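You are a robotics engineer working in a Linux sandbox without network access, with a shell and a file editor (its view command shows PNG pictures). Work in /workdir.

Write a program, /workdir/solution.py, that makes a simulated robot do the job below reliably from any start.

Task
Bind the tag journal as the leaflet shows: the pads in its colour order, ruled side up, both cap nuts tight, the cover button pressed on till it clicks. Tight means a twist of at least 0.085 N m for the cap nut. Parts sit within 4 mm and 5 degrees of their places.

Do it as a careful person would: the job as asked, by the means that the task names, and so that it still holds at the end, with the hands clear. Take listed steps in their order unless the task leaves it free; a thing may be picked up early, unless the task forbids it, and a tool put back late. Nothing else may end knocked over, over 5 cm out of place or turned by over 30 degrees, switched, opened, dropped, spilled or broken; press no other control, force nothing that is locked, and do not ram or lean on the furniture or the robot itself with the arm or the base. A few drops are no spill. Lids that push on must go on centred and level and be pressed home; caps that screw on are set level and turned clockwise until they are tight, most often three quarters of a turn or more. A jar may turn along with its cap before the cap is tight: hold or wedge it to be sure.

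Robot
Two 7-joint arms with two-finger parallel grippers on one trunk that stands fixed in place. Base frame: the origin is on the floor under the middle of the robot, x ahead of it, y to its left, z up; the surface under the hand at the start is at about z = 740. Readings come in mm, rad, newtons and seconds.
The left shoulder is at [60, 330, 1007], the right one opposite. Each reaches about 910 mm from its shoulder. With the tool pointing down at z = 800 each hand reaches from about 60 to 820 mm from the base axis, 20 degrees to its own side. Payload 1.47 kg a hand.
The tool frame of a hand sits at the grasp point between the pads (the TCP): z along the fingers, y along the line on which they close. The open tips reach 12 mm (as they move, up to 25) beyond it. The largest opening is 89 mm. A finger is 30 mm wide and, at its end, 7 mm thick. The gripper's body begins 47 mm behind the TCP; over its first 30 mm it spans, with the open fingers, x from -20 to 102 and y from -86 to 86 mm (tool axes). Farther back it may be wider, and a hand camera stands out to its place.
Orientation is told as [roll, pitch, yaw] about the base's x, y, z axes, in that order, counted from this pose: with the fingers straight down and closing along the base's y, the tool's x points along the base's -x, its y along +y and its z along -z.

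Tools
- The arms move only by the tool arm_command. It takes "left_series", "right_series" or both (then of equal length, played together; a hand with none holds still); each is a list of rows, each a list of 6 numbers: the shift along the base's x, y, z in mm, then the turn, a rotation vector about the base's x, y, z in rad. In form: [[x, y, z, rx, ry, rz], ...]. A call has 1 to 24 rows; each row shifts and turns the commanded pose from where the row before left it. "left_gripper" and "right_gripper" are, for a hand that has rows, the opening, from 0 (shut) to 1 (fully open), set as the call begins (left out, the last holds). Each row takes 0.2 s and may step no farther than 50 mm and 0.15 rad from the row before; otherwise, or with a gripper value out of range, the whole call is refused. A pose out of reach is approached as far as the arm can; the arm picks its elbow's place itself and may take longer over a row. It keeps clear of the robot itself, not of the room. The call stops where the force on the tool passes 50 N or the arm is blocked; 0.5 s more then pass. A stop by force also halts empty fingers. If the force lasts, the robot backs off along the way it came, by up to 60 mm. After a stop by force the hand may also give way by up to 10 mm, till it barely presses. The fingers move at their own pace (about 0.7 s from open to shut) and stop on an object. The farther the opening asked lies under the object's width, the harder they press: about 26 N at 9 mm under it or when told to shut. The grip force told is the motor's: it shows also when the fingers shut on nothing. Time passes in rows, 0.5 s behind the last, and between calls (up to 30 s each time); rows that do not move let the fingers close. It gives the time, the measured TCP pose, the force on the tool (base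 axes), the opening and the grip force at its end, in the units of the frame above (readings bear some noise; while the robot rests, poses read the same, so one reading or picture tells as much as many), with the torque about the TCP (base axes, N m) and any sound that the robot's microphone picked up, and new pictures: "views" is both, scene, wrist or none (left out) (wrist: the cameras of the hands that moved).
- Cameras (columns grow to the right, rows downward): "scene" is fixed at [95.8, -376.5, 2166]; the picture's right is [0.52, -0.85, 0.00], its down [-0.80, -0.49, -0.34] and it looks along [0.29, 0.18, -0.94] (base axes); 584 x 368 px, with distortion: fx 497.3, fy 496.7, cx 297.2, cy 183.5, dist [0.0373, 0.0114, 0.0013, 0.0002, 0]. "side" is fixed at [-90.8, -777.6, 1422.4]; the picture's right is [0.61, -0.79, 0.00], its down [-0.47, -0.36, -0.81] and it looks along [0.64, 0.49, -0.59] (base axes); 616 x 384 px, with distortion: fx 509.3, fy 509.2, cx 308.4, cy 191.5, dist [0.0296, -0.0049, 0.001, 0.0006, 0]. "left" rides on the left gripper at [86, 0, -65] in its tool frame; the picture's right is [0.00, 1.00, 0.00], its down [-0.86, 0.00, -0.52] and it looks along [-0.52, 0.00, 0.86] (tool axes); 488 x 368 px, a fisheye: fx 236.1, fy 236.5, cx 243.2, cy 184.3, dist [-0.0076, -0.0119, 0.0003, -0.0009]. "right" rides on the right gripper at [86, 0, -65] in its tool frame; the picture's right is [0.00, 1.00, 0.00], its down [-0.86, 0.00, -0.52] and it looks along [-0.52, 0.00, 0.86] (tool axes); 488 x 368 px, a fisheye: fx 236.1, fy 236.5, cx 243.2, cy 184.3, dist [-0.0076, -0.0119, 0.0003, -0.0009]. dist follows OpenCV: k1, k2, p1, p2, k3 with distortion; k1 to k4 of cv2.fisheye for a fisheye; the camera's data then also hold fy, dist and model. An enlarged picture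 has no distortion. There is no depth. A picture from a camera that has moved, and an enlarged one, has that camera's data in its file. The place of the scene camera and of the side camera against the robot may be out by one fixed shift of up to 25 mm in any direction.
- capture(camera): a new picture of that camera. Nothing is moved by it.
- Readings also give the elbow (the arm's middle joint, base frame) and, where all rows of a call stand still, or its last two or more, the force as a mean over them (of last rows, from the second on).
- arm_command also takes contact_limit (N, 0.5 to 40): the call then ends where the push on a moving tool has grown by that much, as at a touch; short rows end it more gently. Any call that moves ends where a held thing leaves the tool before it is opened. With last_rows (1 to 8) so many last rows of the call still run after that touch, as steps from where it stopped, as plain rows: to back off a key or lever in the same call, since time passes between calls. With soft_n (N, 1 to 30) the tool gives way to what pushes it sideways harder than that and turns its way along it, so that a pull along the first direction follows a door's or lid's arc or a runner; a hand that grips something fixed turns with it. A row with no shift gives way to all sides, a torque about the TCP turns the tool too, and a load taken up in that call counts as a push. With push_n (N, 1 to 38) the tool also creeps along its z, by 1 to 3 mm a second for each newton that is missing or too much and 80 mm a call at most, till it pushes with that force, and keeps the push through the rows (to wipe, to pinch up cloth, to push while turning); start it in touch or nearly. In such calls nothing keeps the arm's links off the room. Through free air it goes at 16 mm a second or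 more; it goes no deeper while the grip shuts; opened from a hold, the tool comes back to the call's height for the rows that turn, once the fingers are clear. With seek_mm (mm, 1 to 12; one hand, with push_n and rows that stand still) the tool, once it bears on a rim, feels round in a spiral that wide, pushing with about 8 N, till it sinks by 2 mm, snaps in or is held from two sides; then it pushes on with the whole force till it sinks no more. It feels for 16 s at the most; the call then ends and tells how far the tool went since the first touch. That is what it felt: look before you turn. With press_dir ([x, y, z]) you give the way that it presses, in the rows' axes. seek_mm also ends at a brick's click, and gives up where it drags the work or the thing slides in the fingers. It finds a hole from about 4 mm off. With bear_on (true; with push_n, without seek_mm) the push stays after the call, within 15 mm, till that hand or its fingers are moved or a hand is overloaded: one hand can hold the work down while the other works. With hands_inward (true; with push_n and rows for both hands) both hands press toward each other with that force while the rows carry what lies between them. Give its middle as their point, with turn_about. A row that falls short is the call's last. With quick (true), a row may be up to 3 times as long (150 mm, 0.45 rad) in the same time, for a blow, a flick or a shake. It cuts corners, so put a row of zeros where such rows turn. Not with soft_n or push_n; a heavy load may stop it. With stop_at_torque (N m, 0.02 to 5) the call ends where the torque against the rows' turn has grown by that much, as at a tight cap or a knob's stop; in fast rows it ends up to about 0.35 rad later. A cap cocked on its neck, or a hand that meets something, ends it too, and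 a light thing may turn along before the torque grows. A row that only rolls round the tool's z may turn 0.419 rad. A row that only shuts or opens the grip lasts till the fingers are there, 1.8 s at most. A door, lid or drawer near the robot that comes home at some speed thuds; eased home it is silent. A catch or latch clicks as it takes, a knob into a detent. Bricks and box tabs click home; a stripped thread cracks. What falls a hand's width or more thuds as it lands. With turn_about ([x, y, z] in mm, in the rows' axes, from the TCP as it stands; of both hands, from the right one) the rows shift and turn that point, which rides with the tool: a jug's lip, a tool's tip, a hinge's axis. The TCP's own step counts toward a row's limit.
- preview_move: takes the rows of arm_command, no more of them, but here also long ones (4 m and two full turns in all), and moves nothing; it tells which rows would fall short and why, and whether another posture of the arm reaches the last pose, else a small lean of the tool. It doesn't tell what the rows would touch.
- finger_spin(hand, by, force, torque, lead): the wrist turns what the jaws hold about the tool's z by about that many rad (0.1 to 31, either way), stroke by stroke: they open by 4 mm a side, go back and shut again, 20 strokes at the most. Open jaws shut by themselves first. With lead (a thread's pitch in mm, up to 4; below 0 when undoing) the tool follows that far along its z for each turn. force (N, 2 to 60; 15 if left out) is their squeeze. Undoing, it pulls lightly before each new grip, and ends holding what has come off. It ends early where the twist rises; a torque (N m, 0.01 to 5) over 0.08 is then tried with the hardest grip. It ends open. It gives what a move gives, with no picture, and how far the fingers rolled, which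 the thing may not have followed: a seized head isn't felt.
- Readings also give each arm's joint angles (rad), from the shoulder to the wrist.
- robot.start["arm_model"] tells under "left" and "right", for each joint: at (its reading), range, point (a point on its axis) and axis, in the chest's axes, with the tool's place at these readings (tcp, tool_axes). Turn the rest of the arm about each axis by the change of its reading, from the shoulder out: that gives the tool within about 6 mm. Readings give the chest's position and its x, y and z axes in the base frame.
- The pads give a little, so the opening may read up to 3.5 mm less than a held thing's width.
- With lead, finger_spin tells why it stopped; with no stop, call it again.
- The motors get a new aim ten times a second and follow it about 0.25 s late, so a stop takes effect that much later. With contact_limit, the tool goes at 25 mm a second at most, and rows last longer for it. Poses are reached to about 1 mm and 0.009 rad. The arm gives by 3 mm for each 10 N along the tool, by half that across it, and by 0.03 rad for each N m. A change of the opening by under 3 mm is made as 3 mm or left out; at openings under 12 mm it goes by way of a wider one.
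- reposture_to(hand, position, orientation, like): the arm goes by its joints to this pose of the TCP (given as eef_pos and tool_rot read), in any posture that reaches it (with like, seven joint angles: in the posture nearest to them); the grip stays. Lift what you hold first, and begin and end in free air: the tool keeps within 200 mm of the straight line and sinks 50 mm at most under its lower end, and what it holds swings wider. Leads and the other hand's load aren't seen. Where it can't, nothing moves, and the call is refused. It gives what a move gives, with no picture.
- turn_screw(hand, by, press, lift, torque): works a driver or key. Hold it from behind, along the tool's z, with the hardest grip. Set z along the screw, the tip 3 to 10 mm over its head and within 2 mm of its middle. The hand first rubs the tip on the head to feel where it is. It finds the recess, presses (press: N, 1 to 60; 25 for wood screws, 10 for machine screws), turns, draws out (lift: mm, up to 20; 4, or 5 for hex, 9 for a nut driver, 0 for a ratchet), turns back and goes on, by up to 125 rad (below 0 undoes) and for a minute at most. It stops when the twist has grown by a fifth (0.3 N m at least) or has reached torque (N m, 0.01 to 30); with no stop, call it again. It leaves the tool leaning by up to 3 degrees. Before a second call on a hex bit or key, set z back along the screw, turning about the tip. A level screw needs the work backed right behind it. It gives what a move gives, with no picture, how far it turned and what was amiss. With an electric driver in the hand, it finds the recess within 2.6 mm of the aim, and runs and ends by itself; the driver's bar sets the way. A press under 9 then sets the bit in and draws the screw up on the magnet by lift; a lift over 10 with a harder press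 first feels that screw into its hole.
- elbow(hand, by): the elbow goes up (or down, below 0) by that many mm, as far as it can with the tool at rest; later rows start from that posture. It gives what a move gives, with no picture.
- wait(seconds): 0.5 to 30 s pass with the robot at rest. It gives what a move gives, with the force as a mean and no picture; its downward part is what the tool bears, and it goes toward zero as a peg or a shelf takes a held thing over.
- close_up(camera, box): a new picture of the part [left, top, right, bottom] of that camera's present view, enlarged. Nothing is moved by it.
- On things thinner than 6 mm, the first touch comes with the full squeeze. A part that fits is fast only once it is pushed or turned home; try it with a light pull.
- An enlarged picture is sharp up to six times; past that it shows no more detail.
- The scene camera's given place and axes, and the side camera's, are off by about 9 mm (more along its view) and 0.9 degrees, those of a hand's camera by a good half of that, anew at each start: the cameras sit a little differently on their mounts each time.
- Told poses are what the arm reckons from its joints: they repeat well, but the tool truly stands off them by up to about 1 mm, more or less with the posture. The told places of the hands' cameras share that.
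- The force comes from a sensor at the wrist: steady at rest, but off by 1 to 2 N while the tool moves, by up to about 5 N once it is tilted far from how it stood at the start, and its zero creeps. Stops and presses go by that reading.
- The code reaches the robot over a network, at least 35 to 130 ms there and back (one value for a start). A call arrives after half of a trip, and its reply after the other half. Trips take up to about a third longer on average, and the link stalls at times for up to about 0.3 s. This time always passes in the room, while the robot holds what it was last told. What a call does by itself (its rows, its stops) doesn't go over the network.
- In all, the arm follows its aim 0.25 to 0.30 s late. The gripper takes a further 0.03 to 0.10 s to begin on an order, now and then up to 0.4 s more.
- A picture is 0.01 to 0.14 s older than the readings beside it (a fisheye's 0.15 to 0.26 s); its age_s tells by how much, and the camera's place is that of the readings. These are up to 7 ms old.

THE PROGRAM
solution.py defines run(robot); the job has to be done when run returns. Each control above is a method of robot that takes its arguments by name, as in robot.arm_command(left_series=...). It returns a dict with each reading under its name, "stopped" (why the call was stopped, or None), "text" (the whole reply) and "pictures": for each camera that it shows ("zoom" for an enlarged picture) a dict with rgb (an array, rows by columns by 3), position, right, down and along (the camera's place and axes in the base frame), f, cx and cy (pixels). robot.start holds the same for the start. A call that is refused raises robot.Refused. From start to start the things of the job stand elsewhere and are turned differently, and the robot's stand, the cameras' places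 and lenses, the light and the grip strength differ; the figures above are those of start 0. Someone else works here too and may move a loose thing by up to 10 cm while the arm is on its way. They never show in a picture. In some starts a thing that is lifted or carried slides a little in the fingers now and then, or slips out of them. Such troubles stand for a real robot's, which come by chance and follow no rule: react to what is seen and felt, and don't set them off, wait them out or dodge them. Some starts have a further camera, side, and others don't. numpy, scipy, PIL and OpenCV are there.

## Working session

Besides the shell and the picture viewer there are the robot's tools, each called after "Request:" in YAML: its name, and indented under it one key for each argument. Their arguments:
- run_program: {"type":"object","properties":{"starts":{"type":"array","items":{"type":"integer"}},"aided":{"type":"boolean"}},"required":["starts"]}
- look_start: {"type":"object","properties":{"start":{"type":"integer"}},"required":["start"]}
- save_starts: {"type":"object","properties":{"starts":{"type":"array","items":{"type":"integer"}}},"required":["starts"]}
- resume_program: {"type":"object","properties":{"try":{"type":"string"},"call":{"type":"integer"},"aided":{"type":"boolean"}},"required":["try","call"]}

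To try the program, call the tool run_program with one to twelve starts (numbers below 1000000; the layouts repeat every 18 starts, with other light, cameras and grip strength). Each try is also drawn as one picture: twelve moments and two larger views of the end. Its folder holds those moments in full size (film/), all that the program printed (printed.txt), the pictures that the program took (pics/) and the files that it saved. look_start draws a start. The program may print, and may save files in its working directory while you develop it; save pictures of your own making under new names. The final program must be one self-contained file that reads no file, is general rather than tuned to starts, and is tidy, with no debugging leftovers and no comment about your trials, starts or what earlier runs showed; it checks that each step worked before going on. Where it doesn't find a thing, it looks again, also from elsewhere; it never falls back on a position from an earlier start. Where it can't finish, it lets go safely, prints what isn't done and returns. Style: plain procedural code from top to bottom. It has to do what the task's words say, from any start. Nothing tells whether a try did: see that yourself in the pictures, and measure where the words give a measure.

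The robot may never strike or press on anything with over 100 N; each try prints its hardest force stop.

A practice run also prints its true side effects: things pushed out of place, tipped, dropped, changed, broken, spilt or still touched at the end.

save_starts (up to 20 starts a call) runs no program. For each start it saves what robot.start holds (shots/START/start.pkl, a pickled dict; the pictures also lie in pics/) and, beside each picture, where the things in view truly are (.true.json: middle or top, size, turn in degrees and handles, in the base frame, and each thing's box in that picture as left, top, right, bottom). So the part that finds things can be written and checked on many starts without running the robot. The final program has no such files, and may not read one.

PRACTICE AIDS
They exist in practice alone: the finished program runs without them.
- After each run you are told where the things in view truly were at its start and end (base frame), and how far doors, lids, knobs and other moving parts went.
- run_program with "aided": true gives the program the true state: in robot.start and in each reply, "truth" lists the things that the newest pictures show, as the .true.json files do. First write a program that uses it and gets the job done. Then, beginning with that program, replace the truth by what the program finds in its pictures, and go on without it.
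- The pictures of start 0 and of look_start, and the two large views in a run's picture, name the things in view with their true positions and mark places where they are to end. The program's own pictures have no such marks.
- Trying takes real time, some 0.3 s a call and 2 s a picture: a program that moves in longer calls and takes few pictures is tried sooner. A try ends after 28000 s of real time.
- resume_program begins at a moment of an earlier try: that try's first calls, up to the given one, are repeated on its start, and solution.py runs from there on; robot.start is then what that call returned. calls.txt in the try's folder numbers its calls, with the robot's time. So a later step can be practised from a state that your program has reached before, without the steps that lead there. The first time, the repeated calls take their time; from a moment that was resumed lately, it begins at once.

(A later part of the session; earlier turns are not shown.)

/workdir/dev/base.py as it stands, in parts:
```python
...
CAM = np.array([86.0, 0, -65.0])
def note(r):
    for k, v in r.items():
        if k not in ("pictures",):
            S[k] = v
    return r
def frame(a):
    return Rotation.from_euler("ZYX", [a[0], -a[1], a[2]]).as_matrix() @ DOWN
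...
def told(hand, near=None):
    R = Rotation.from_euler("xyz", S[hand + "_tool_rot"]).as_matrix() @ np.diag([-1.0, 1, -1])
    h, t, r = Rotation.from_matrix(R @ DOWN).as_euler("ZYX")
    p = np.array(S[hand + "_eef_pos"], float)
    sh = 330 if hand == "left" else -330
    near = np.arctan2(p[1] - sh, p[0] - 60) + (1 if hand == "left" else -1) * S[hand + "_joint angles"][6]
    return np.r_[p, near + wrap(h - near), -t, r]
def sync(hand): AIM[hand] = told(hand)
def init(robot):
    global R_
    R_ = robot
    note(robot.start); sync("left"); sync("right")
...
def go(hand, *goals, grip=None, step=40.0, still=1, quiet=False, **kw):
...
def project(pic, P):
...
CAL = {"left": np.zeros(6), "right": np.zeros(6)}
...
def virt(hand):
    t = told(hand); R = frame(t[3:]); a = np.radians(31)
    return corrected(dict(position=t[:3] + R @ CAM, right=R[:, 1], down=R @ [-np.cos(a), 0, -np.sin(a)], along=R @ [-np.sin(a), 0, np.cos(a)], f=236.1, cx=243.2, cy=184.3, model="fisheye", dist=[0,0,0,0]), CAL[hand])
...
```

View /workdir/tmp/m.png

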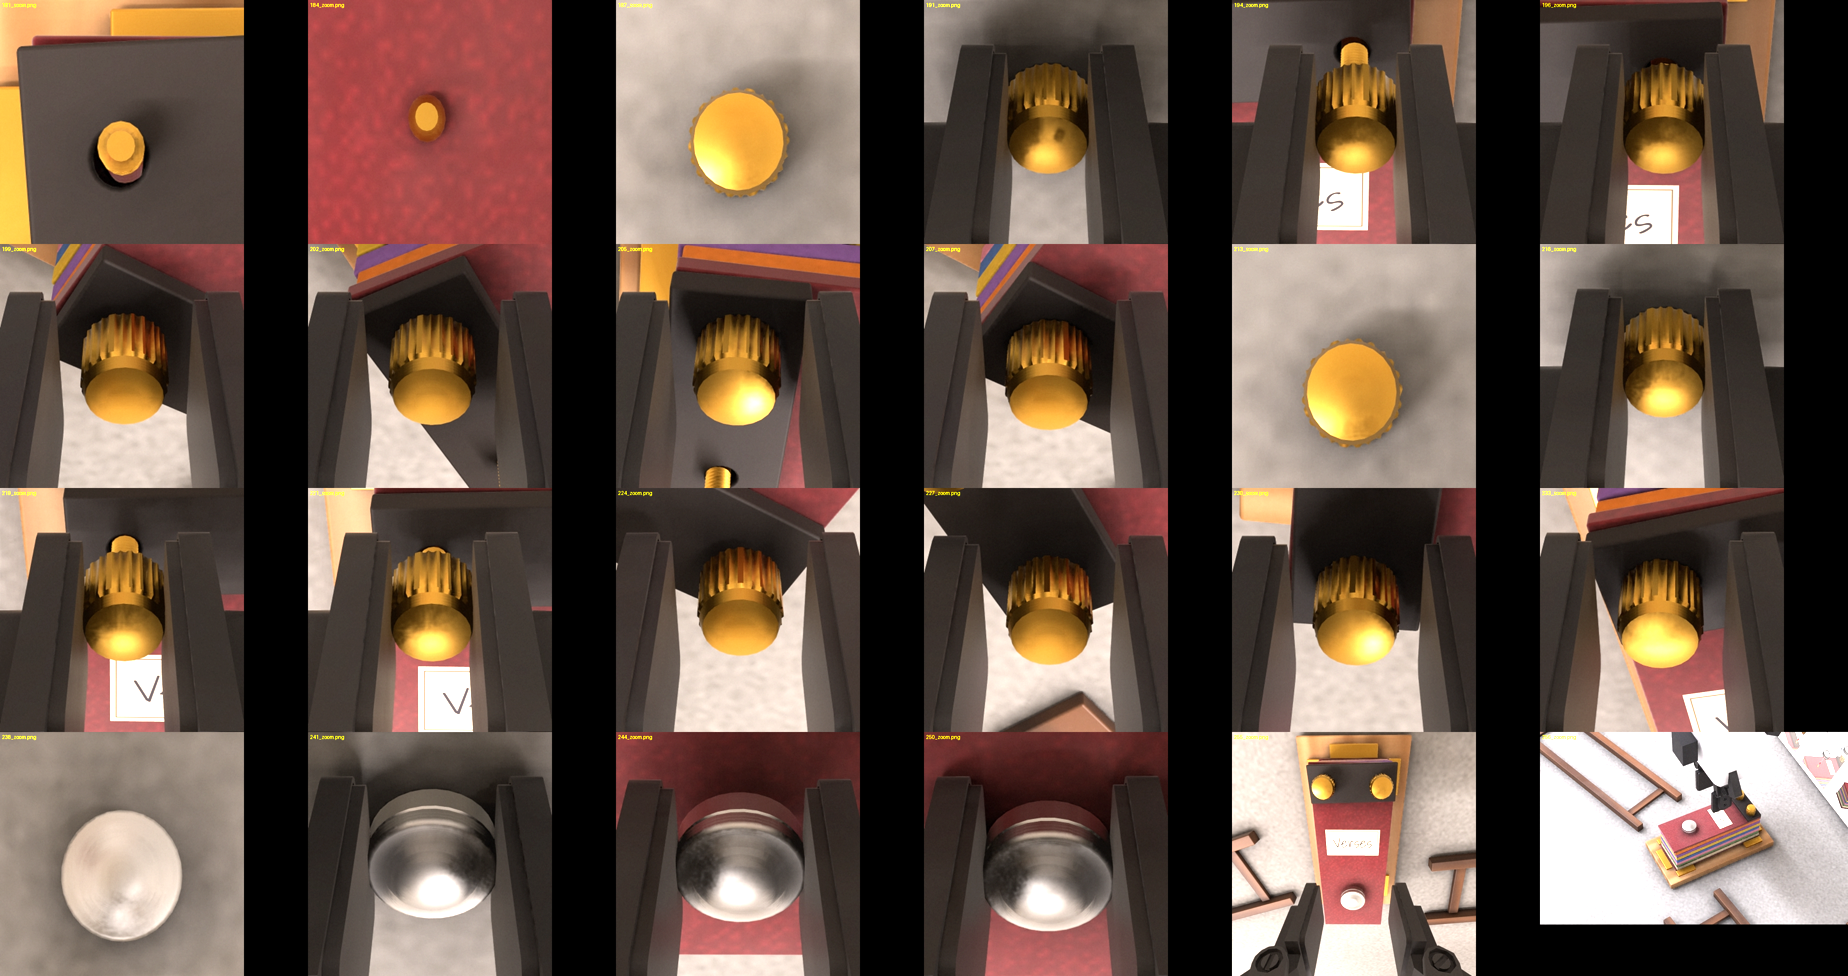

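```bash
cd /workdir; cat > dev/e8.py <<'EOF'
def campose(P, height, heading, tilt):
    R = frame([heading, tilt, 0])
    return np.r_[np.array([P[0], P[1], height]) - R @ CAM, heading, tilt, 0]
def reach(hand, g):
    sh = np.array([60, 330 if hand == "left" else -330, 1007.0]); z = frame(g[3:])[:, 2]
    Q = g[:3] - 247 * z - sh; a = Q @ z
    return np.hypot(a, np.linalg.norm(Q - a * z) - 76)
def raw(hand, box=None):
    p = R_.capture(camera=hand)["pictures"][hand] if box is None else R_.close_up(camera=hand, box=box)["pictures"]["zoom"]
    return dict(p, cx=p["cx"] - 0.5, cy=p["cy"] - 0.5)
def box_on(hand, P, size):
    v = virt(hand); half = min(184, max(30, int(236 * size / np.linalg.norm(P - v["position"]))))
    u, w = project(v, P); u = min(max(u, half), 488 - half); w = min(max(w, half), 368 - half)
    return [int(u - half), int(w - half), int(u + half), int(w + half)]
def run(robot):
    init(robot); T = robot.start["truth"]; D = []
    PARK = {"left": np.array([380, 540, 1020, 0, 0, 0.]), "right": np.array([380, -540, 1020, 0, 0, 0.])}
    for H in PARK:
        note(robot.reposture_to(hand=H, position=PARK[H][:3].tolist(), orientation=[0, 0, np.pi], like=[-0.5, -0.3, 0, 2.3, 0, 1.2, -0.5])); sync(H)
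    seen = {}
    def upd(r):
        for t in r.get("truth", []): seen[(t["name"], tuple(t["centre"]))] = t
    upd(robot.start)
    def shot(H, tag, g, P=None, size=0, t=None):
        z = max(AIM[H][2], g[2], 880)
        go(H, np.r_[AIM[H][:2], z, AIM[H][3:]], np.r_[g[:2], z, g[3:]], g, still=4, quiet=True)
        if P is None:
            r = robot.capture(camera=H); upd(r); p = r["pictures"][H]; p = dict(p, cx=p["cx"] - 0.5, cy=p["cy"] - 0.5)
        else: p = raw(H, box_on(H, P, size))
        D.append(dict(hand=H, tag=tag, pic=p, told=told(H), thing=t))
    b = [t for t in T if t["name"] == "back board"][0]
    for H, ys in (("left", [150]), ("right", [-550, -200])):
        for y in ys:
            shot(H, "survey", campose([520, y], 1100, 0, 0.15)); shot(H, "survey", campose([700, y], 1100, 0, 0.6))
        if H == "right": shot(H, "leaflet", campose([680, b["centre"][1]], 1060, 0, 1.05))
        go(H, PARK[H], quiet=True)
    T = list(seen.values())
    for H in ("left", "right"):
        sh = np.array([60, 330 if H == "left" else -330])
        pads = [t for t in T if t["name"] == "paper pad"]
        t = min(pads, key=lambda t: abs(np.linalg.norm(t["centre"][:2] - sh) - 500) + 0.5 * abs(t["centre"][1] - sh[1]))
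        P = np.r_[t["centre"][:2], 760.]; a = np.radians(t["yaw"] + 90)
        for h, z in ((0, 950), (1.57, 950), (-1.57, 950), (0, 1040)):
            shot(H, "cal", campose(P, z, a + h, 0.3), P, 88, t)
        for t in T:
            P = np.r_[t["centre"][:2], float(t["foot_top_z"][1])]
            if t["name"] == "back board": P[2] = 756
            near = min(("left", "right"), key=lambda h: np.hypot(P[0] - 60, P[1] - (330 if h == "left" else -330)) + (40 if h == "left" else 0))
            if near != H or t["name"] not in ("cover board", "back board", "binding strip", "cap nut", "cover button", "paper pad"): continue
            if t["name"] == "paper pad" and t is not pads[0] and t is not pads[4]: continue
            small = t["name"] in ("cap nut", "cover button")
            a = np.arctan2(P[1] - sh[1], P[0] - 60) if small else np.radians(t["yaw"] + 90)
            for tilt in (0.3, 0.5, 0.7, 0.9):
                g = campose(P, (900 if small or t["name"] == "binding strip" else 950) + 20 * (tilt > 0.4), a, tilt)
                if reach(H, g) < 630: break
            shot(H, t["name"], g, P, 42 if small or t["name"] == "binding strip" else 88, t)
            if small:
                g = g - np.r_[50 * np.cos(a), 50 * np.sin(a), 0, 0, 0, 0]; g[4] += 0.15
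                shot(H, t["name"] + "2", g, P, 30, t)
        go(H, np.r_[AIM[H][:2], 950, AIM[H][3:]], PARK[H], quiet=True)
    pickle.dump((T, D), open("data.pkl", "wb"))
EOF
cat dev/base.py dev/e8.py > solution.py
```

```text
(no output)
```

Request:
run_program:
  starts: [12,7]
  aided: true

```text
start 12: the program ran to its end; ended at 118 s after 60 calls; force stops 0; side effects: none; picture: runs/011_start12/film.png
truly, at the start (base frame, mm): paper pad middle [496.0, 114.0, 757.0], turned -102.0 degrees; paper pad middle [478.0, -438.0, 757.0], turned -75.0 degrees; paper pad middle [467.0, -60.0, 757.0], turned -100.0 degrees; paper pad middle [512.0, 200.0, 757.0], turned -102.0 degrees; paper pad middle [525.0, -608.0, 757.0], turned -75.0 degrees; paper pad middle [457.0, -353.0, 757.0], turned -74.0 degrees; paper pad middle [479.0, 27.0, 757.0], turned -102.0 degrees; cover board middle [501.0, -523.0, 758.0], turned -75.0 degrees; binding strip middle [641.0, 20.0, 756.0], turned -81.0 degrees; cap nut middle [615.0, -42.0, 747.0], turned 95.0 degrees; cap nut middle [750.0, -361.0, 747.0], turned -62.0 degrees; cover button middle [686.0, -288.0, 746.0], turned -71.0 degrees; back board middle [565.0, -200.0, 783.0], turned -90.0 degrees; paper rest middle [486.0, 71.0, 747.0], turned -101.0 degrees; fittings board middle [647.0, -15.0, 747.0], turned -81.0 degrees; paper rest middle [487.0, -481.0, 747.0], turned -75.0 degrees
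truly, at the end (base frame, mm): paper pad middle [496.0, 114.0, 757.0], turned -102.0 degrees; paper pad middle [478.0, -438.0, 757.0], turned -75.0 degrees; paper pad middle [467.0, -60.0, 757.0], turned -100.0 degrees; paper pad middle [512.0, 200.0, 757.0], turned -102.0 degrees; paper pad middle [525.0, -608.0, 757.0], turned -75.0 degrees; paper pad middle [457.0, -353.0, 757.0], turned -74.0 degrees; paper pad middle [479.0, 27.0, 757.0], turned -102.0 degrees; cover board middle [501.0, -523.0, 758.0], turned -75.0 degrees; binding strip middle [641.0, 20.0, 756.0], turned -81.0 degrees; cap nut middle [615.0, -42.0, 747.0], turned 95.0 degrees; cap nut middle [750.0, -361.0, 747.0], turned -62.0 degrees; cover button middle [686.0, -288.0, 746.0], turned -71.0 degrees; paper rest middle [487.0, -481.0, 747.0], turned -75.0 degrees; fittings board middle [697.0, -500.0, 743.0], turned -90.0 degrees

start 7: the program ran to its end; ended at 120 s after 60 calls; force stops 0; side effects: none; picture: runs/011_start7/film.png
truly, at the start (base frame, mm): paper pad middle [493.0, 117.0, 757.0], turned -101.0 degrees; paper pad middle [492.0, -409.0, 757.0], turned -112.0 degrees; paper pad middle [467.0, -58.0, 757.0], turned -98.0 degrees; paper pad middle [507.0, 203.0, 757.0], turned -101.0 degrees; paper pad middle [425.0, -572.0, 757.0], turned -112.0 degrees; paper pad middle [528.0, -329.0, 757.0], turned -111.0 degrees; paper pad middle [478.0, 30.0, 757.0], turned -101.0 degrees; cover board middle [458.0, -491.0, 758.0], turned -112.0 degrees; binding strip middle [635.0, 40.0, 756.0], turned -61.0 degrees; cap nut middle [687.0, -197.0, 747.0], turned -116.0 degrees; cap nut middle [702.0, -99.0, 747.0], turned -156.0 degrees; cover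 button middle [668.0, -622.0, 750.0], turned -80.0 degrees; paper rest middle [484.0, 74.0, 747.0], turned -100.0 degrees; back board middle [565.0, -200.0, 783.0], turned -90.0 degrees; paper rest middle [472.0, -449.0, 747.0], turned -112.0 degrees
truly, at the end (base frame, mm): paper pad middle [493.0, 117.0, 757.0], turned -101.0 degrees; paper pad middle [492.0, -409.0, 757.0], turned -112.0 degrees; paper pad middle [467.0, -58.0, 757.0], turned -98.0 degrees; paper pad middle [507.0, 203.0, 757.0], turned -101.0 degrees; paper pad middle [425.0, -572.0, 757.0], turned -112.0 degrees; paper pad middle [528.0, -329.0, 757.0], turned -111.0 degrees; paper pad middle [478.0, 30.0, 757.0], turned -101.0 degrees; cover board middle [458.0, -491.0, 758.0], turned -112.0 degrees; binding strip middle [635.0, 40.0, 756.0], turned -61.0 degrees; cap nut middle [687.0, -197.0, 747.0], turned -116.0 degrees; cap nut middle [702.0, -99.0, 747.0], turned -156.0 degrees; cover button middle [668.0, -622.0, 750.0], turned -80.0 degrees; paper rest middle [472.0, -449.0, 747.0], turned -112.0 degrees; fittings board middle [678.0, -541.0, 743.0], turned -79.0 degrees
```

```bash
cd /workdir; ls runs; cat > dev/show.py <<'EOF'
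import sys, pickle, numpy as np, cv2
from PIL import Image
def sheet(ims, cols, size, out, labels=None, norm=True):
    T=[]
    for k,i in enumerate(ims):
        i = np.asarray(i, np.float32)
        if i.ndim==2: i=np.dstack([i]*3)
        if norm: i = i * (125/max(np.median(i),1))
        h = int(size*i.shape[0]/i.shape[1]); i = cv2.resize(np.clip(i,0,255).astype(np.uint8),(size,h),interpolation=cv2.INTER_AREA)
        if labels: cv2.putText(i,str(labels[k]),(2,12),cv2.FONT_HERSHEY_SIMPLEX,0.4,(255,255,0),1)
        T.append(i)
    H=max(t.shape[0] for t in T); M=np.zeros((H*((len(T)+cols-1)//cols),size*cols,3),np.uint8)
    for k,t in enumerate(T): M[k//cols*H:k//cols*H+t.shape[0],k%cols*size:(k%cols+1)*size]=t
    Image.fromarray(M).save(out)
EOF
python3 - <<'EOF'
import sys; sys.path.insert(0,'dev')
from show import *
import glob
T,D = pickle.load(open(glob.glob('runs/*_start12/data.pkl')[0],'rb'))
sheet([d['pic']['rgb'] for d in D[:7]],4,440,'tmp/m.png')
T,D2 = pickle.load(open(glob.glob('runs/*_start7/data.pkl')[0],'rb'))
L=[d for d in D[7:] if d['tag']!='cal']+[d for d in D2 if 'button' in d['tag']]+[D[8]]
sheet([d['pic']['rgb'] for d in L],7,250,'tmp/m2.png',[d['tag'] for d in L])
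EOF
```

```text
002_start0
003_start0
004_start0
005_start0
006_start3
007_start3
008_start3
009_start3
010_start3
011_start12
011_start7
```

```bash
cd /workdir && cat dev/base.py && cat dev/e8.py
```

```text
import numpy as np, cv2, pickle
from scipy.spatial.transform import Rotation
from scipy.optimize import least_squares
DOWN = np.diag([1.0, -1.0, -1.0])
S = {}; AIM = {}
CAM = np.array([86.0, 0, -65.0])
def note(r):
    for k, v in r.items():
        if k not in ("pictures",):
            S[k] = v
    return r
def frame(a):
    return Rotation.from_euler("ZYX", [a[0], -a[1], a[2]]).as_matrix() @ DOWN
def wrap(a): return (a + np.pi) % (2*np.pi) - np.pi
def told(hand, near=None):
    R = Rotation.from_euler("xyz", S[hand + "_tool_rot"]).as_matrix() @ np.diag([-1.0, 1, -1])
    h, t, r = Rotation.from_matrix(R @ DOWN).as_euler("ZYX")
    p = np.array(S[hand + "_eef_pos"], float)
    sh = 330 if hand == "left" else -330
    near = np.arctan2(p[1] - sh, p[0] - 60) + (1 if hand == "left" else -1) * S[hand + "_joint angles"][6]
    return np.r_[p, near + wrap(h - near), -t, r]
def sync(hand): AIM[hand] = told(hand)
def init(robot):
    global R_
    R_ = robot
    note(robot.start); sync("left"); sync("right")
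def rows_to(a, b, step=40.0):
    n = int(max(1, np.ceil(np.linalg.norm(b[:3] - a[:3]) / step), np.ceil(np.abs(b[3:] - a[3:]).sum() / 0.14)))
    ps = [a + (b - a) * k / n for k in range(n + 1)]
    return [[float(x) for x in np.r_[q[:3] - p[:3], Rotation.from_matrix(frame(q[3:]) @ frame(p[3:]).T).as_rotvec()]] for p, q in zip(ps, ps[1:])]
def go(hand, *goals, grip=None, step=40.0, still=1, quiet=False, **kw):
    rows = []
    for g in goals:
        g = np.array(g, float)
        rows += rows_to(AIM[hand], g, step); AIM[hand] = g
    rows += [[0.0] * 6] * still
    while rows:
        a = {hand + "_series": rows[:24]}
        if grip is not None:
            a[hand + "_gripper"] = float(min(1, grip / 88.8))
        r = note(R_.arm_command(**a, **kw))
        rows = rows[24:]
        if r["stopped"]:
            print("STOPPED", r["stopped"]); break
    if not quiet: print(hand, "at", np.round(told(hand), 3), "err", np.round(told(hand) - AIM[hand], 3), "F", S[hand + "_wrist_force"], "w", S[hand + "_width"], S[hand + "_grip_force"], "t", S["time_s"])
    if r["stopped"]: sync(hand)
    else: AIM[hand] = AIM[hand] + 0.5 * (told(hand) - AIM[hand])
    return r
def project(pic, P):
    d = np.asarray(P, float) - pic["position"]
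    x, y, z = d @ pic["right"], d @ pic["down"], d @ pic["along"]
    if pic.get("model") == "fisheye":
        r = np.hypot(x, y) + 1e-9; th = np.arctan2(r, z); k = pic["dist"]
        s = th * (1 + k[0]*th**2 + k[1]*th**4 + k[2]*th**6 + k[3]*th**8) / r
        x, y = x * s, y * s
    else:
        x, y = x / z, y / z
    return np.stack([pic["cx"] + pic["f"] * x, pic["cy"] + pic.get("fy", pic["f"]) * y], -1)
def view_pose(P, dist, heading, tilt, off=0.0, side=0.0):
    R = frame([heading, tilt, 0])
    a = np.radians(31) - off
    d = R @ np.array([-np.sin(a) * np.cos(side), np.sin(side), np.cos(a) * np.cos(side)])
    return np.r_[np.array(P) - dist * d - R @ CAM, heading, tilt, 0]
def zoom(hand, pic, P, half):
    u, v = project(pic, P)
    u = min(max(u, half), 488 - half); v = min(max(v, half), 368 - half)
    return fix(hand, R_.close_up(camera=hand, box=[int(u - half), int(v - half), int(u + half), int(v + half)])["pictures"]["zoom"])
CAL = {"left": np.zeros(6), "right": np.zeros(6)}
def fix(hand, pic): return corrected(dict(pic, cx=pic["cx"] - 0.5, cy=pic["cy"] - 0.5), CAL[hand])
def snap(hand): return fix(hand, R_.capture(camera=hand)["pictures"][hand])
def virt(hand):
    t = told(hand); R = frame(t[3:]); a = np.radians(31)
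    return corrected(dict(position=t[:3] + R @ CAM, right=R[:, 1], down=R @ [-np.cos(a), 0, -np.sin(a)], along=R @ [-np.sin(a), 0, np.cos(a)], f=236.1, cx=243.2, cy=184.3, model="fisheye", dist=[0,0,0,0]), CAL[hand])
def zoom_on(hand, P, size):
    v = virt(hand)
    return zoom(hand, v, P, min(150, max(25, int(236 * size / np.linalg.norm(P - v["position"])))))
def ring_score(im, r):
    im = cv2.GaussianBlur(np.sqrt(np.maximum(im, 0) + 4), (0, 0), 1.0)
    gy, gx = np.gradient(im, axis=(0, 1))
    a, b, m = (gx**2 - gy**2).sum(-1), (2*gx*gy).sum(-1), (gx**2 + gy**2).sum(-1)
    w = 1 / (m + 8 * np.median(m) + 1e-9)
    n = int(r + 4); y, x = np.mgrid[-n:n+1, -n:n+1]
    k = np.exp(-0.5 * ((np.hypot(x, y) - r) / 0.8)**2); k /= k.sum(); t = 2 * np.arctan2(y, x)
    return cv2.filter2D(a * w, -1, k * np.cos(t)) + cv2.filter2D(b * w, -1, k * np.sin(t))
def holes(pic, P, half=32):
    G = plan_grid(P, half, 0.25); s = ring_score(sample(pic, G), 13)
    hs=[]; sc=[]
    for _ in range(2):
        i = np.unravel_index(s.argmax(), s.shape); hs.append(G[i]); sc.append(round(float(s[i]),2)); cv2.circle(s,(int(i[1]),int(i[0])),120,-9,-1)
    hs.sort(key=lambda q:q[1])
    out = [rim(pic,h,3.25,0.5) for h in hs]
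    H = np.array([o[0] for o in out])
    k = 36 / np.linalg.norm(H[0] - H[1])
    print("  holes", H.round(2).tolist(), sc, [(round(float(o[1]),2), round(float(o[2]),2)) for o in out], "k", round(k, 4))
    return pic["position"] + (H - pic["position"]) * k
def calibrate(hand, P):
    O = []
    for d, h, t, off in [(140, 0, 0, 0.3), (140, 1.6, 0.2, 0.2), (140, -1.6, 0.2, 0.2), (200, 0, 0.5, 0), (160, 0, 0.3, -0.3)]:
        go(hand, view_pose(P, d, h, t, off))
        pic = zoom_on(hand, P, 38)
        O.append((pic, project(pic, holes(pic, P))))
    def res(q):
        r=[]; H=q[6:].reshape(2,3)
        for pic,uv in O:
            pc=corrected(pic,q[:6]); d=rays(pc,uv); v=H-pc['position']
            r.append((v-d*(v*d).sum(1,keepdims=True)).ravel()/0.15)
        return np.r_[np.concatenate(r), q[:3]/4, q[3:6]/0.007, (np.linalg.norm(H[0]-H[1])-36)/0.02, (H[:,2]-760.3)/0.3]
    f=least_squares(res, np.r_[np.zeros(6),P-[0,18,0],P+[0,18,0]], x_scale='jac')
    CAL[hand] = f.x[:6]; print("CAL", f.x.round(4).tolist(), np.abs(f.fun).max())
def tip(w): return 12 + np.sqrt(55**2 - (35.465 - (88.8 - w) / 2)**2) - 42.04
def rays(pic, uv):
    uv = np.asarray(uv, float)
    x, y = (uv[..., 0] - pic["cx"]) / pic["f"], (uv[..., 1] - pic["cy"]) / pic.get("fy", pic["f"])
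    if pic.get("model") == "fisheye":
        rd = np.hypot(x, y) + 1e-9; th = rd; k = pic["dist"]
        for _ in range(8):
            th = rd / (1 + k[0]*th**2 + k[1]*th**4 + k[2]*th**6 + k[3]*th**8)
        x, y, z = x / rd * np.sin(th), y / rd * np.sin(th), np.cos(th)
    else:
        z = np.ones_like(x)
    d = x[..., None] * pic["right"] + y[..., None] * pic["down"] + z[..., None] * pic["along"]
    return d / np.linalg.norm(d, axis=-1, keepdims=True)
def on_plane(pic, uv, z):
    d = rays(pic, uv)
    return pic["position"] + d * ((z - pic["position"][2]) / d[..., 2])[..., None]
def corrected(pic, c):
    A = np.stack([pic["right"], pic["down"], pic["along"]], 1)
    u, _, vt = np.linalg.svd(A); A = u @ vt
    B = A @ Rotation.from_rotvec(c[3:6]).as_matrix()
    return dict(pic, position=pic["position"] + A @ c[:3], right=B[:, 0], down=B[:, 1], along=B[:, 2])
def sample(pic, P, img=None):
    uv = project(pic, P).astype(np.float32)
    return cv2.remap((pic["rgb"] if img is None else img).astype(np.float32), uv[..., 0], uv[..., 1], cv2.INTER_LINEAR, borderMode=cv2.BORDER_REPLICATE)
def plan_grid(c, half, res):
    t = np.arange(-half, half + 1e-6, res)
    return np.stack(np.broadcast_arrays(c[0] + t[:, None], c[1] + t[None, :], c[2]), -1)
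def rim(pic, c, r, slack=1.2):
    c = np.array(c, float)
    ang = np.linspace(0, 2*np.pi, 72, endpoint=False)
    n = np.stack([np.cos(ang), np.sin(ang), 0*ang], 1)
    for it in range(3):
        t = np.arange(r - slack - 0.4, r + slack + 0.4, 0.04)
        prof = cv2.GaussianBlur(sample(pic, c + n[:, None] * t[None, :, None]), (0, 0), sigmaX=4, sigmaY=0.7)
        g = np.linalg.norm(np.gradient(prof, axis=1), axis=2)[:, 10:-10]
        k = g.argmax(1); rad = t[10:-10][k]
        pts = c[:2] + n[:, :2] * rad[:, None]
        f = least_squares(lambda q: np.linalg.norm(pts - q[:2], axis=1) - q[2], [*c[:2], r], loss="cauchy", f_scale=0.1)
        c[:2] = f.x[:2]; r = f.x[2]; slack = 0.4
    return c, r, np.mean(np.abs(f.fun) < 0.15)
def campose(P, height, heading, tilt):
    R = frame([heading, tilt, 0])
    return np.r_[np.array([P[0], P[1], height]) - R @ CAM, heading, tilt, 0]
def reach(hand, g):
    sh = np.array([60, 330 if hand == "left" else -330, 1007.0]); z = frame(g[3:])[:, 2]
    Q = g[:3] - 247 * z - sh; a = Q @ z
    return np.hypot(a, np.linalg.norm(Q - a * z) - 76)
def raw(hand, box=None):
    p = R_.capture(camera=hand)["pictures"][hand] if box is None else R_.close_up(camera=hand, box=box)["pictures"]["zoom"]
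    return dict(p, cx=p["cx"] - 0.5, cy=p["cy"] - 0.5)
def box_on(hand, P, size):
    v = virt(hand); half = min(184, max(30, int(236 * size / np.linalg.norm(P - v["position"]))))
    u, w = project(v, P); u = min(max(u, half), 488 - half); w = min(max(w, half), 368 - half)
    return [int(u - half), int(w - half), int(u + half), int(w + half)]
def run(robot):
    init(robot); T = robot.start["truth"]; D = []
    PARK = {"left": np.array([380, 540, 1020, 0, 0, 0.]), "right": np.array([380, -540, 1020, 0, 0, 0.])}
    for H in PARK:
        note(robot.reposture_to(hand=H, position=PARK[H][:3].tolist(), orientation=[0, 0, np.pi], like=[-0.5, -0.3, 0, 2.3, 0, 1.2, -0.5])); sync(H)
    seen = {}
    def upd(r):
        for t in r.get("truth", []): seen[(t["name"], tuple(t["centre"]))] = t
    upd(robot.start)
    def shot(H, tag, g, P=None, size=0, t=None):
        z = max(AIM[H][2], g[2], 880)
        go(H, np.r_[AIM[H][:2], z, AIM[H][3:]], np.r_[g[:2], z, g[3:]], g, still=4, quiet=True)
        if P is None:
            r = robot.capture(camera=H); upd(r); p = r["pictures"][H]; p = dict(p, cx=p["cx"] - 0.5, cy=p["cy"] - 0.5)
        else: p = raw(H, box_on(H, P, size))
        D.append(dict(hand=H, tag=tag, pic=p, told=told(H), thing=t))
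    b = [t for t in T if t["name"] == "back board"][0]
    for H, ys in (("left", [150]), ("right", [-550, -200])):
        for y in ys:
            shot(H, "survey", campose([520, y], 1100, 0, 0.15)); shot(H, "survey", campose([700, y], 1100, 0, 0.6))
        if H == "right": shot(H, "leaflet", campose([680, b["centre"][1]], 1060, 0, 1.05))
        go(H, PARK[H], quiet=True)
    T = list(seen.values())
    for H in ("left", "right"):
        sh = np.array([60, 330 if H == "left" else -330])
        pads = [t for t in T if t["name"] == "paper pad"]
        t = min(pads, key=lambda t: abs(np.linalg.norm(t["centre"][:2] - sh) - 500) + 0.5 * abs(t["centre"][1] - sh[1]))
        P = np.r_[t["centre"][:2], 760.]; a = np.radians(t["yaw"] + 90)
        for h, z in ((0, 950), (1.57, 950), (-1.57, 950), (0, 1040)):
            shot(H, "cal", campose(P, z, a + h, 0.3), P, 88, t)
        for t in T:
            P = np.r_[t["centre"][:2], float(t["foot_top_z"][1])]
            if t["name"] == "back board": P[2] = 756
            near = min(("left", "right"), key=lambda h: np.hypot(P[0] - 60, P[1] - (330 if h == "left" else -330)) + (40 if h == "left" else 0))
            if near != H or t["name"] not in ("cover board", "back board", "binding strip", "cap nut", "cover button", "paper pad"): continue
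            if t["name"] == "paper pad" and t is not pads[0] and t is not pads[4]: continue
            small = t["name"] in ("cap nut", "cover button")
            a = np.arctan2(P[1] - sh[1], P[0] - 60) if small else np.radians(t["yaw"] + 90)
            for tilt in (0.3, 0.5, 0.7, 0.9):
                g = campose(P, (900 if small or t["name"] == "binding strip" else 950) + 20 * (tilt > 0.4), a, tilt)
                if reach(H, g) < 630: break
            shot(H, t["name"], g, P, 42 if small or t["name"] == "binding strip" else 88, t)
            if small:
                g = g - np.r_[50 * np.cos(a), 50 * np.sin(a), 0, 0, 0, 0]; g[4] += 0.15
                shot(H, t["name"] + "2", g, P, 30, t)
        go(H, np.r_[AIM[H][:2], 950, AIM[H][3:]], PARK[H], quiet=True)
    pickle.dump((T, D), open("data.pkl", "wb"))
```

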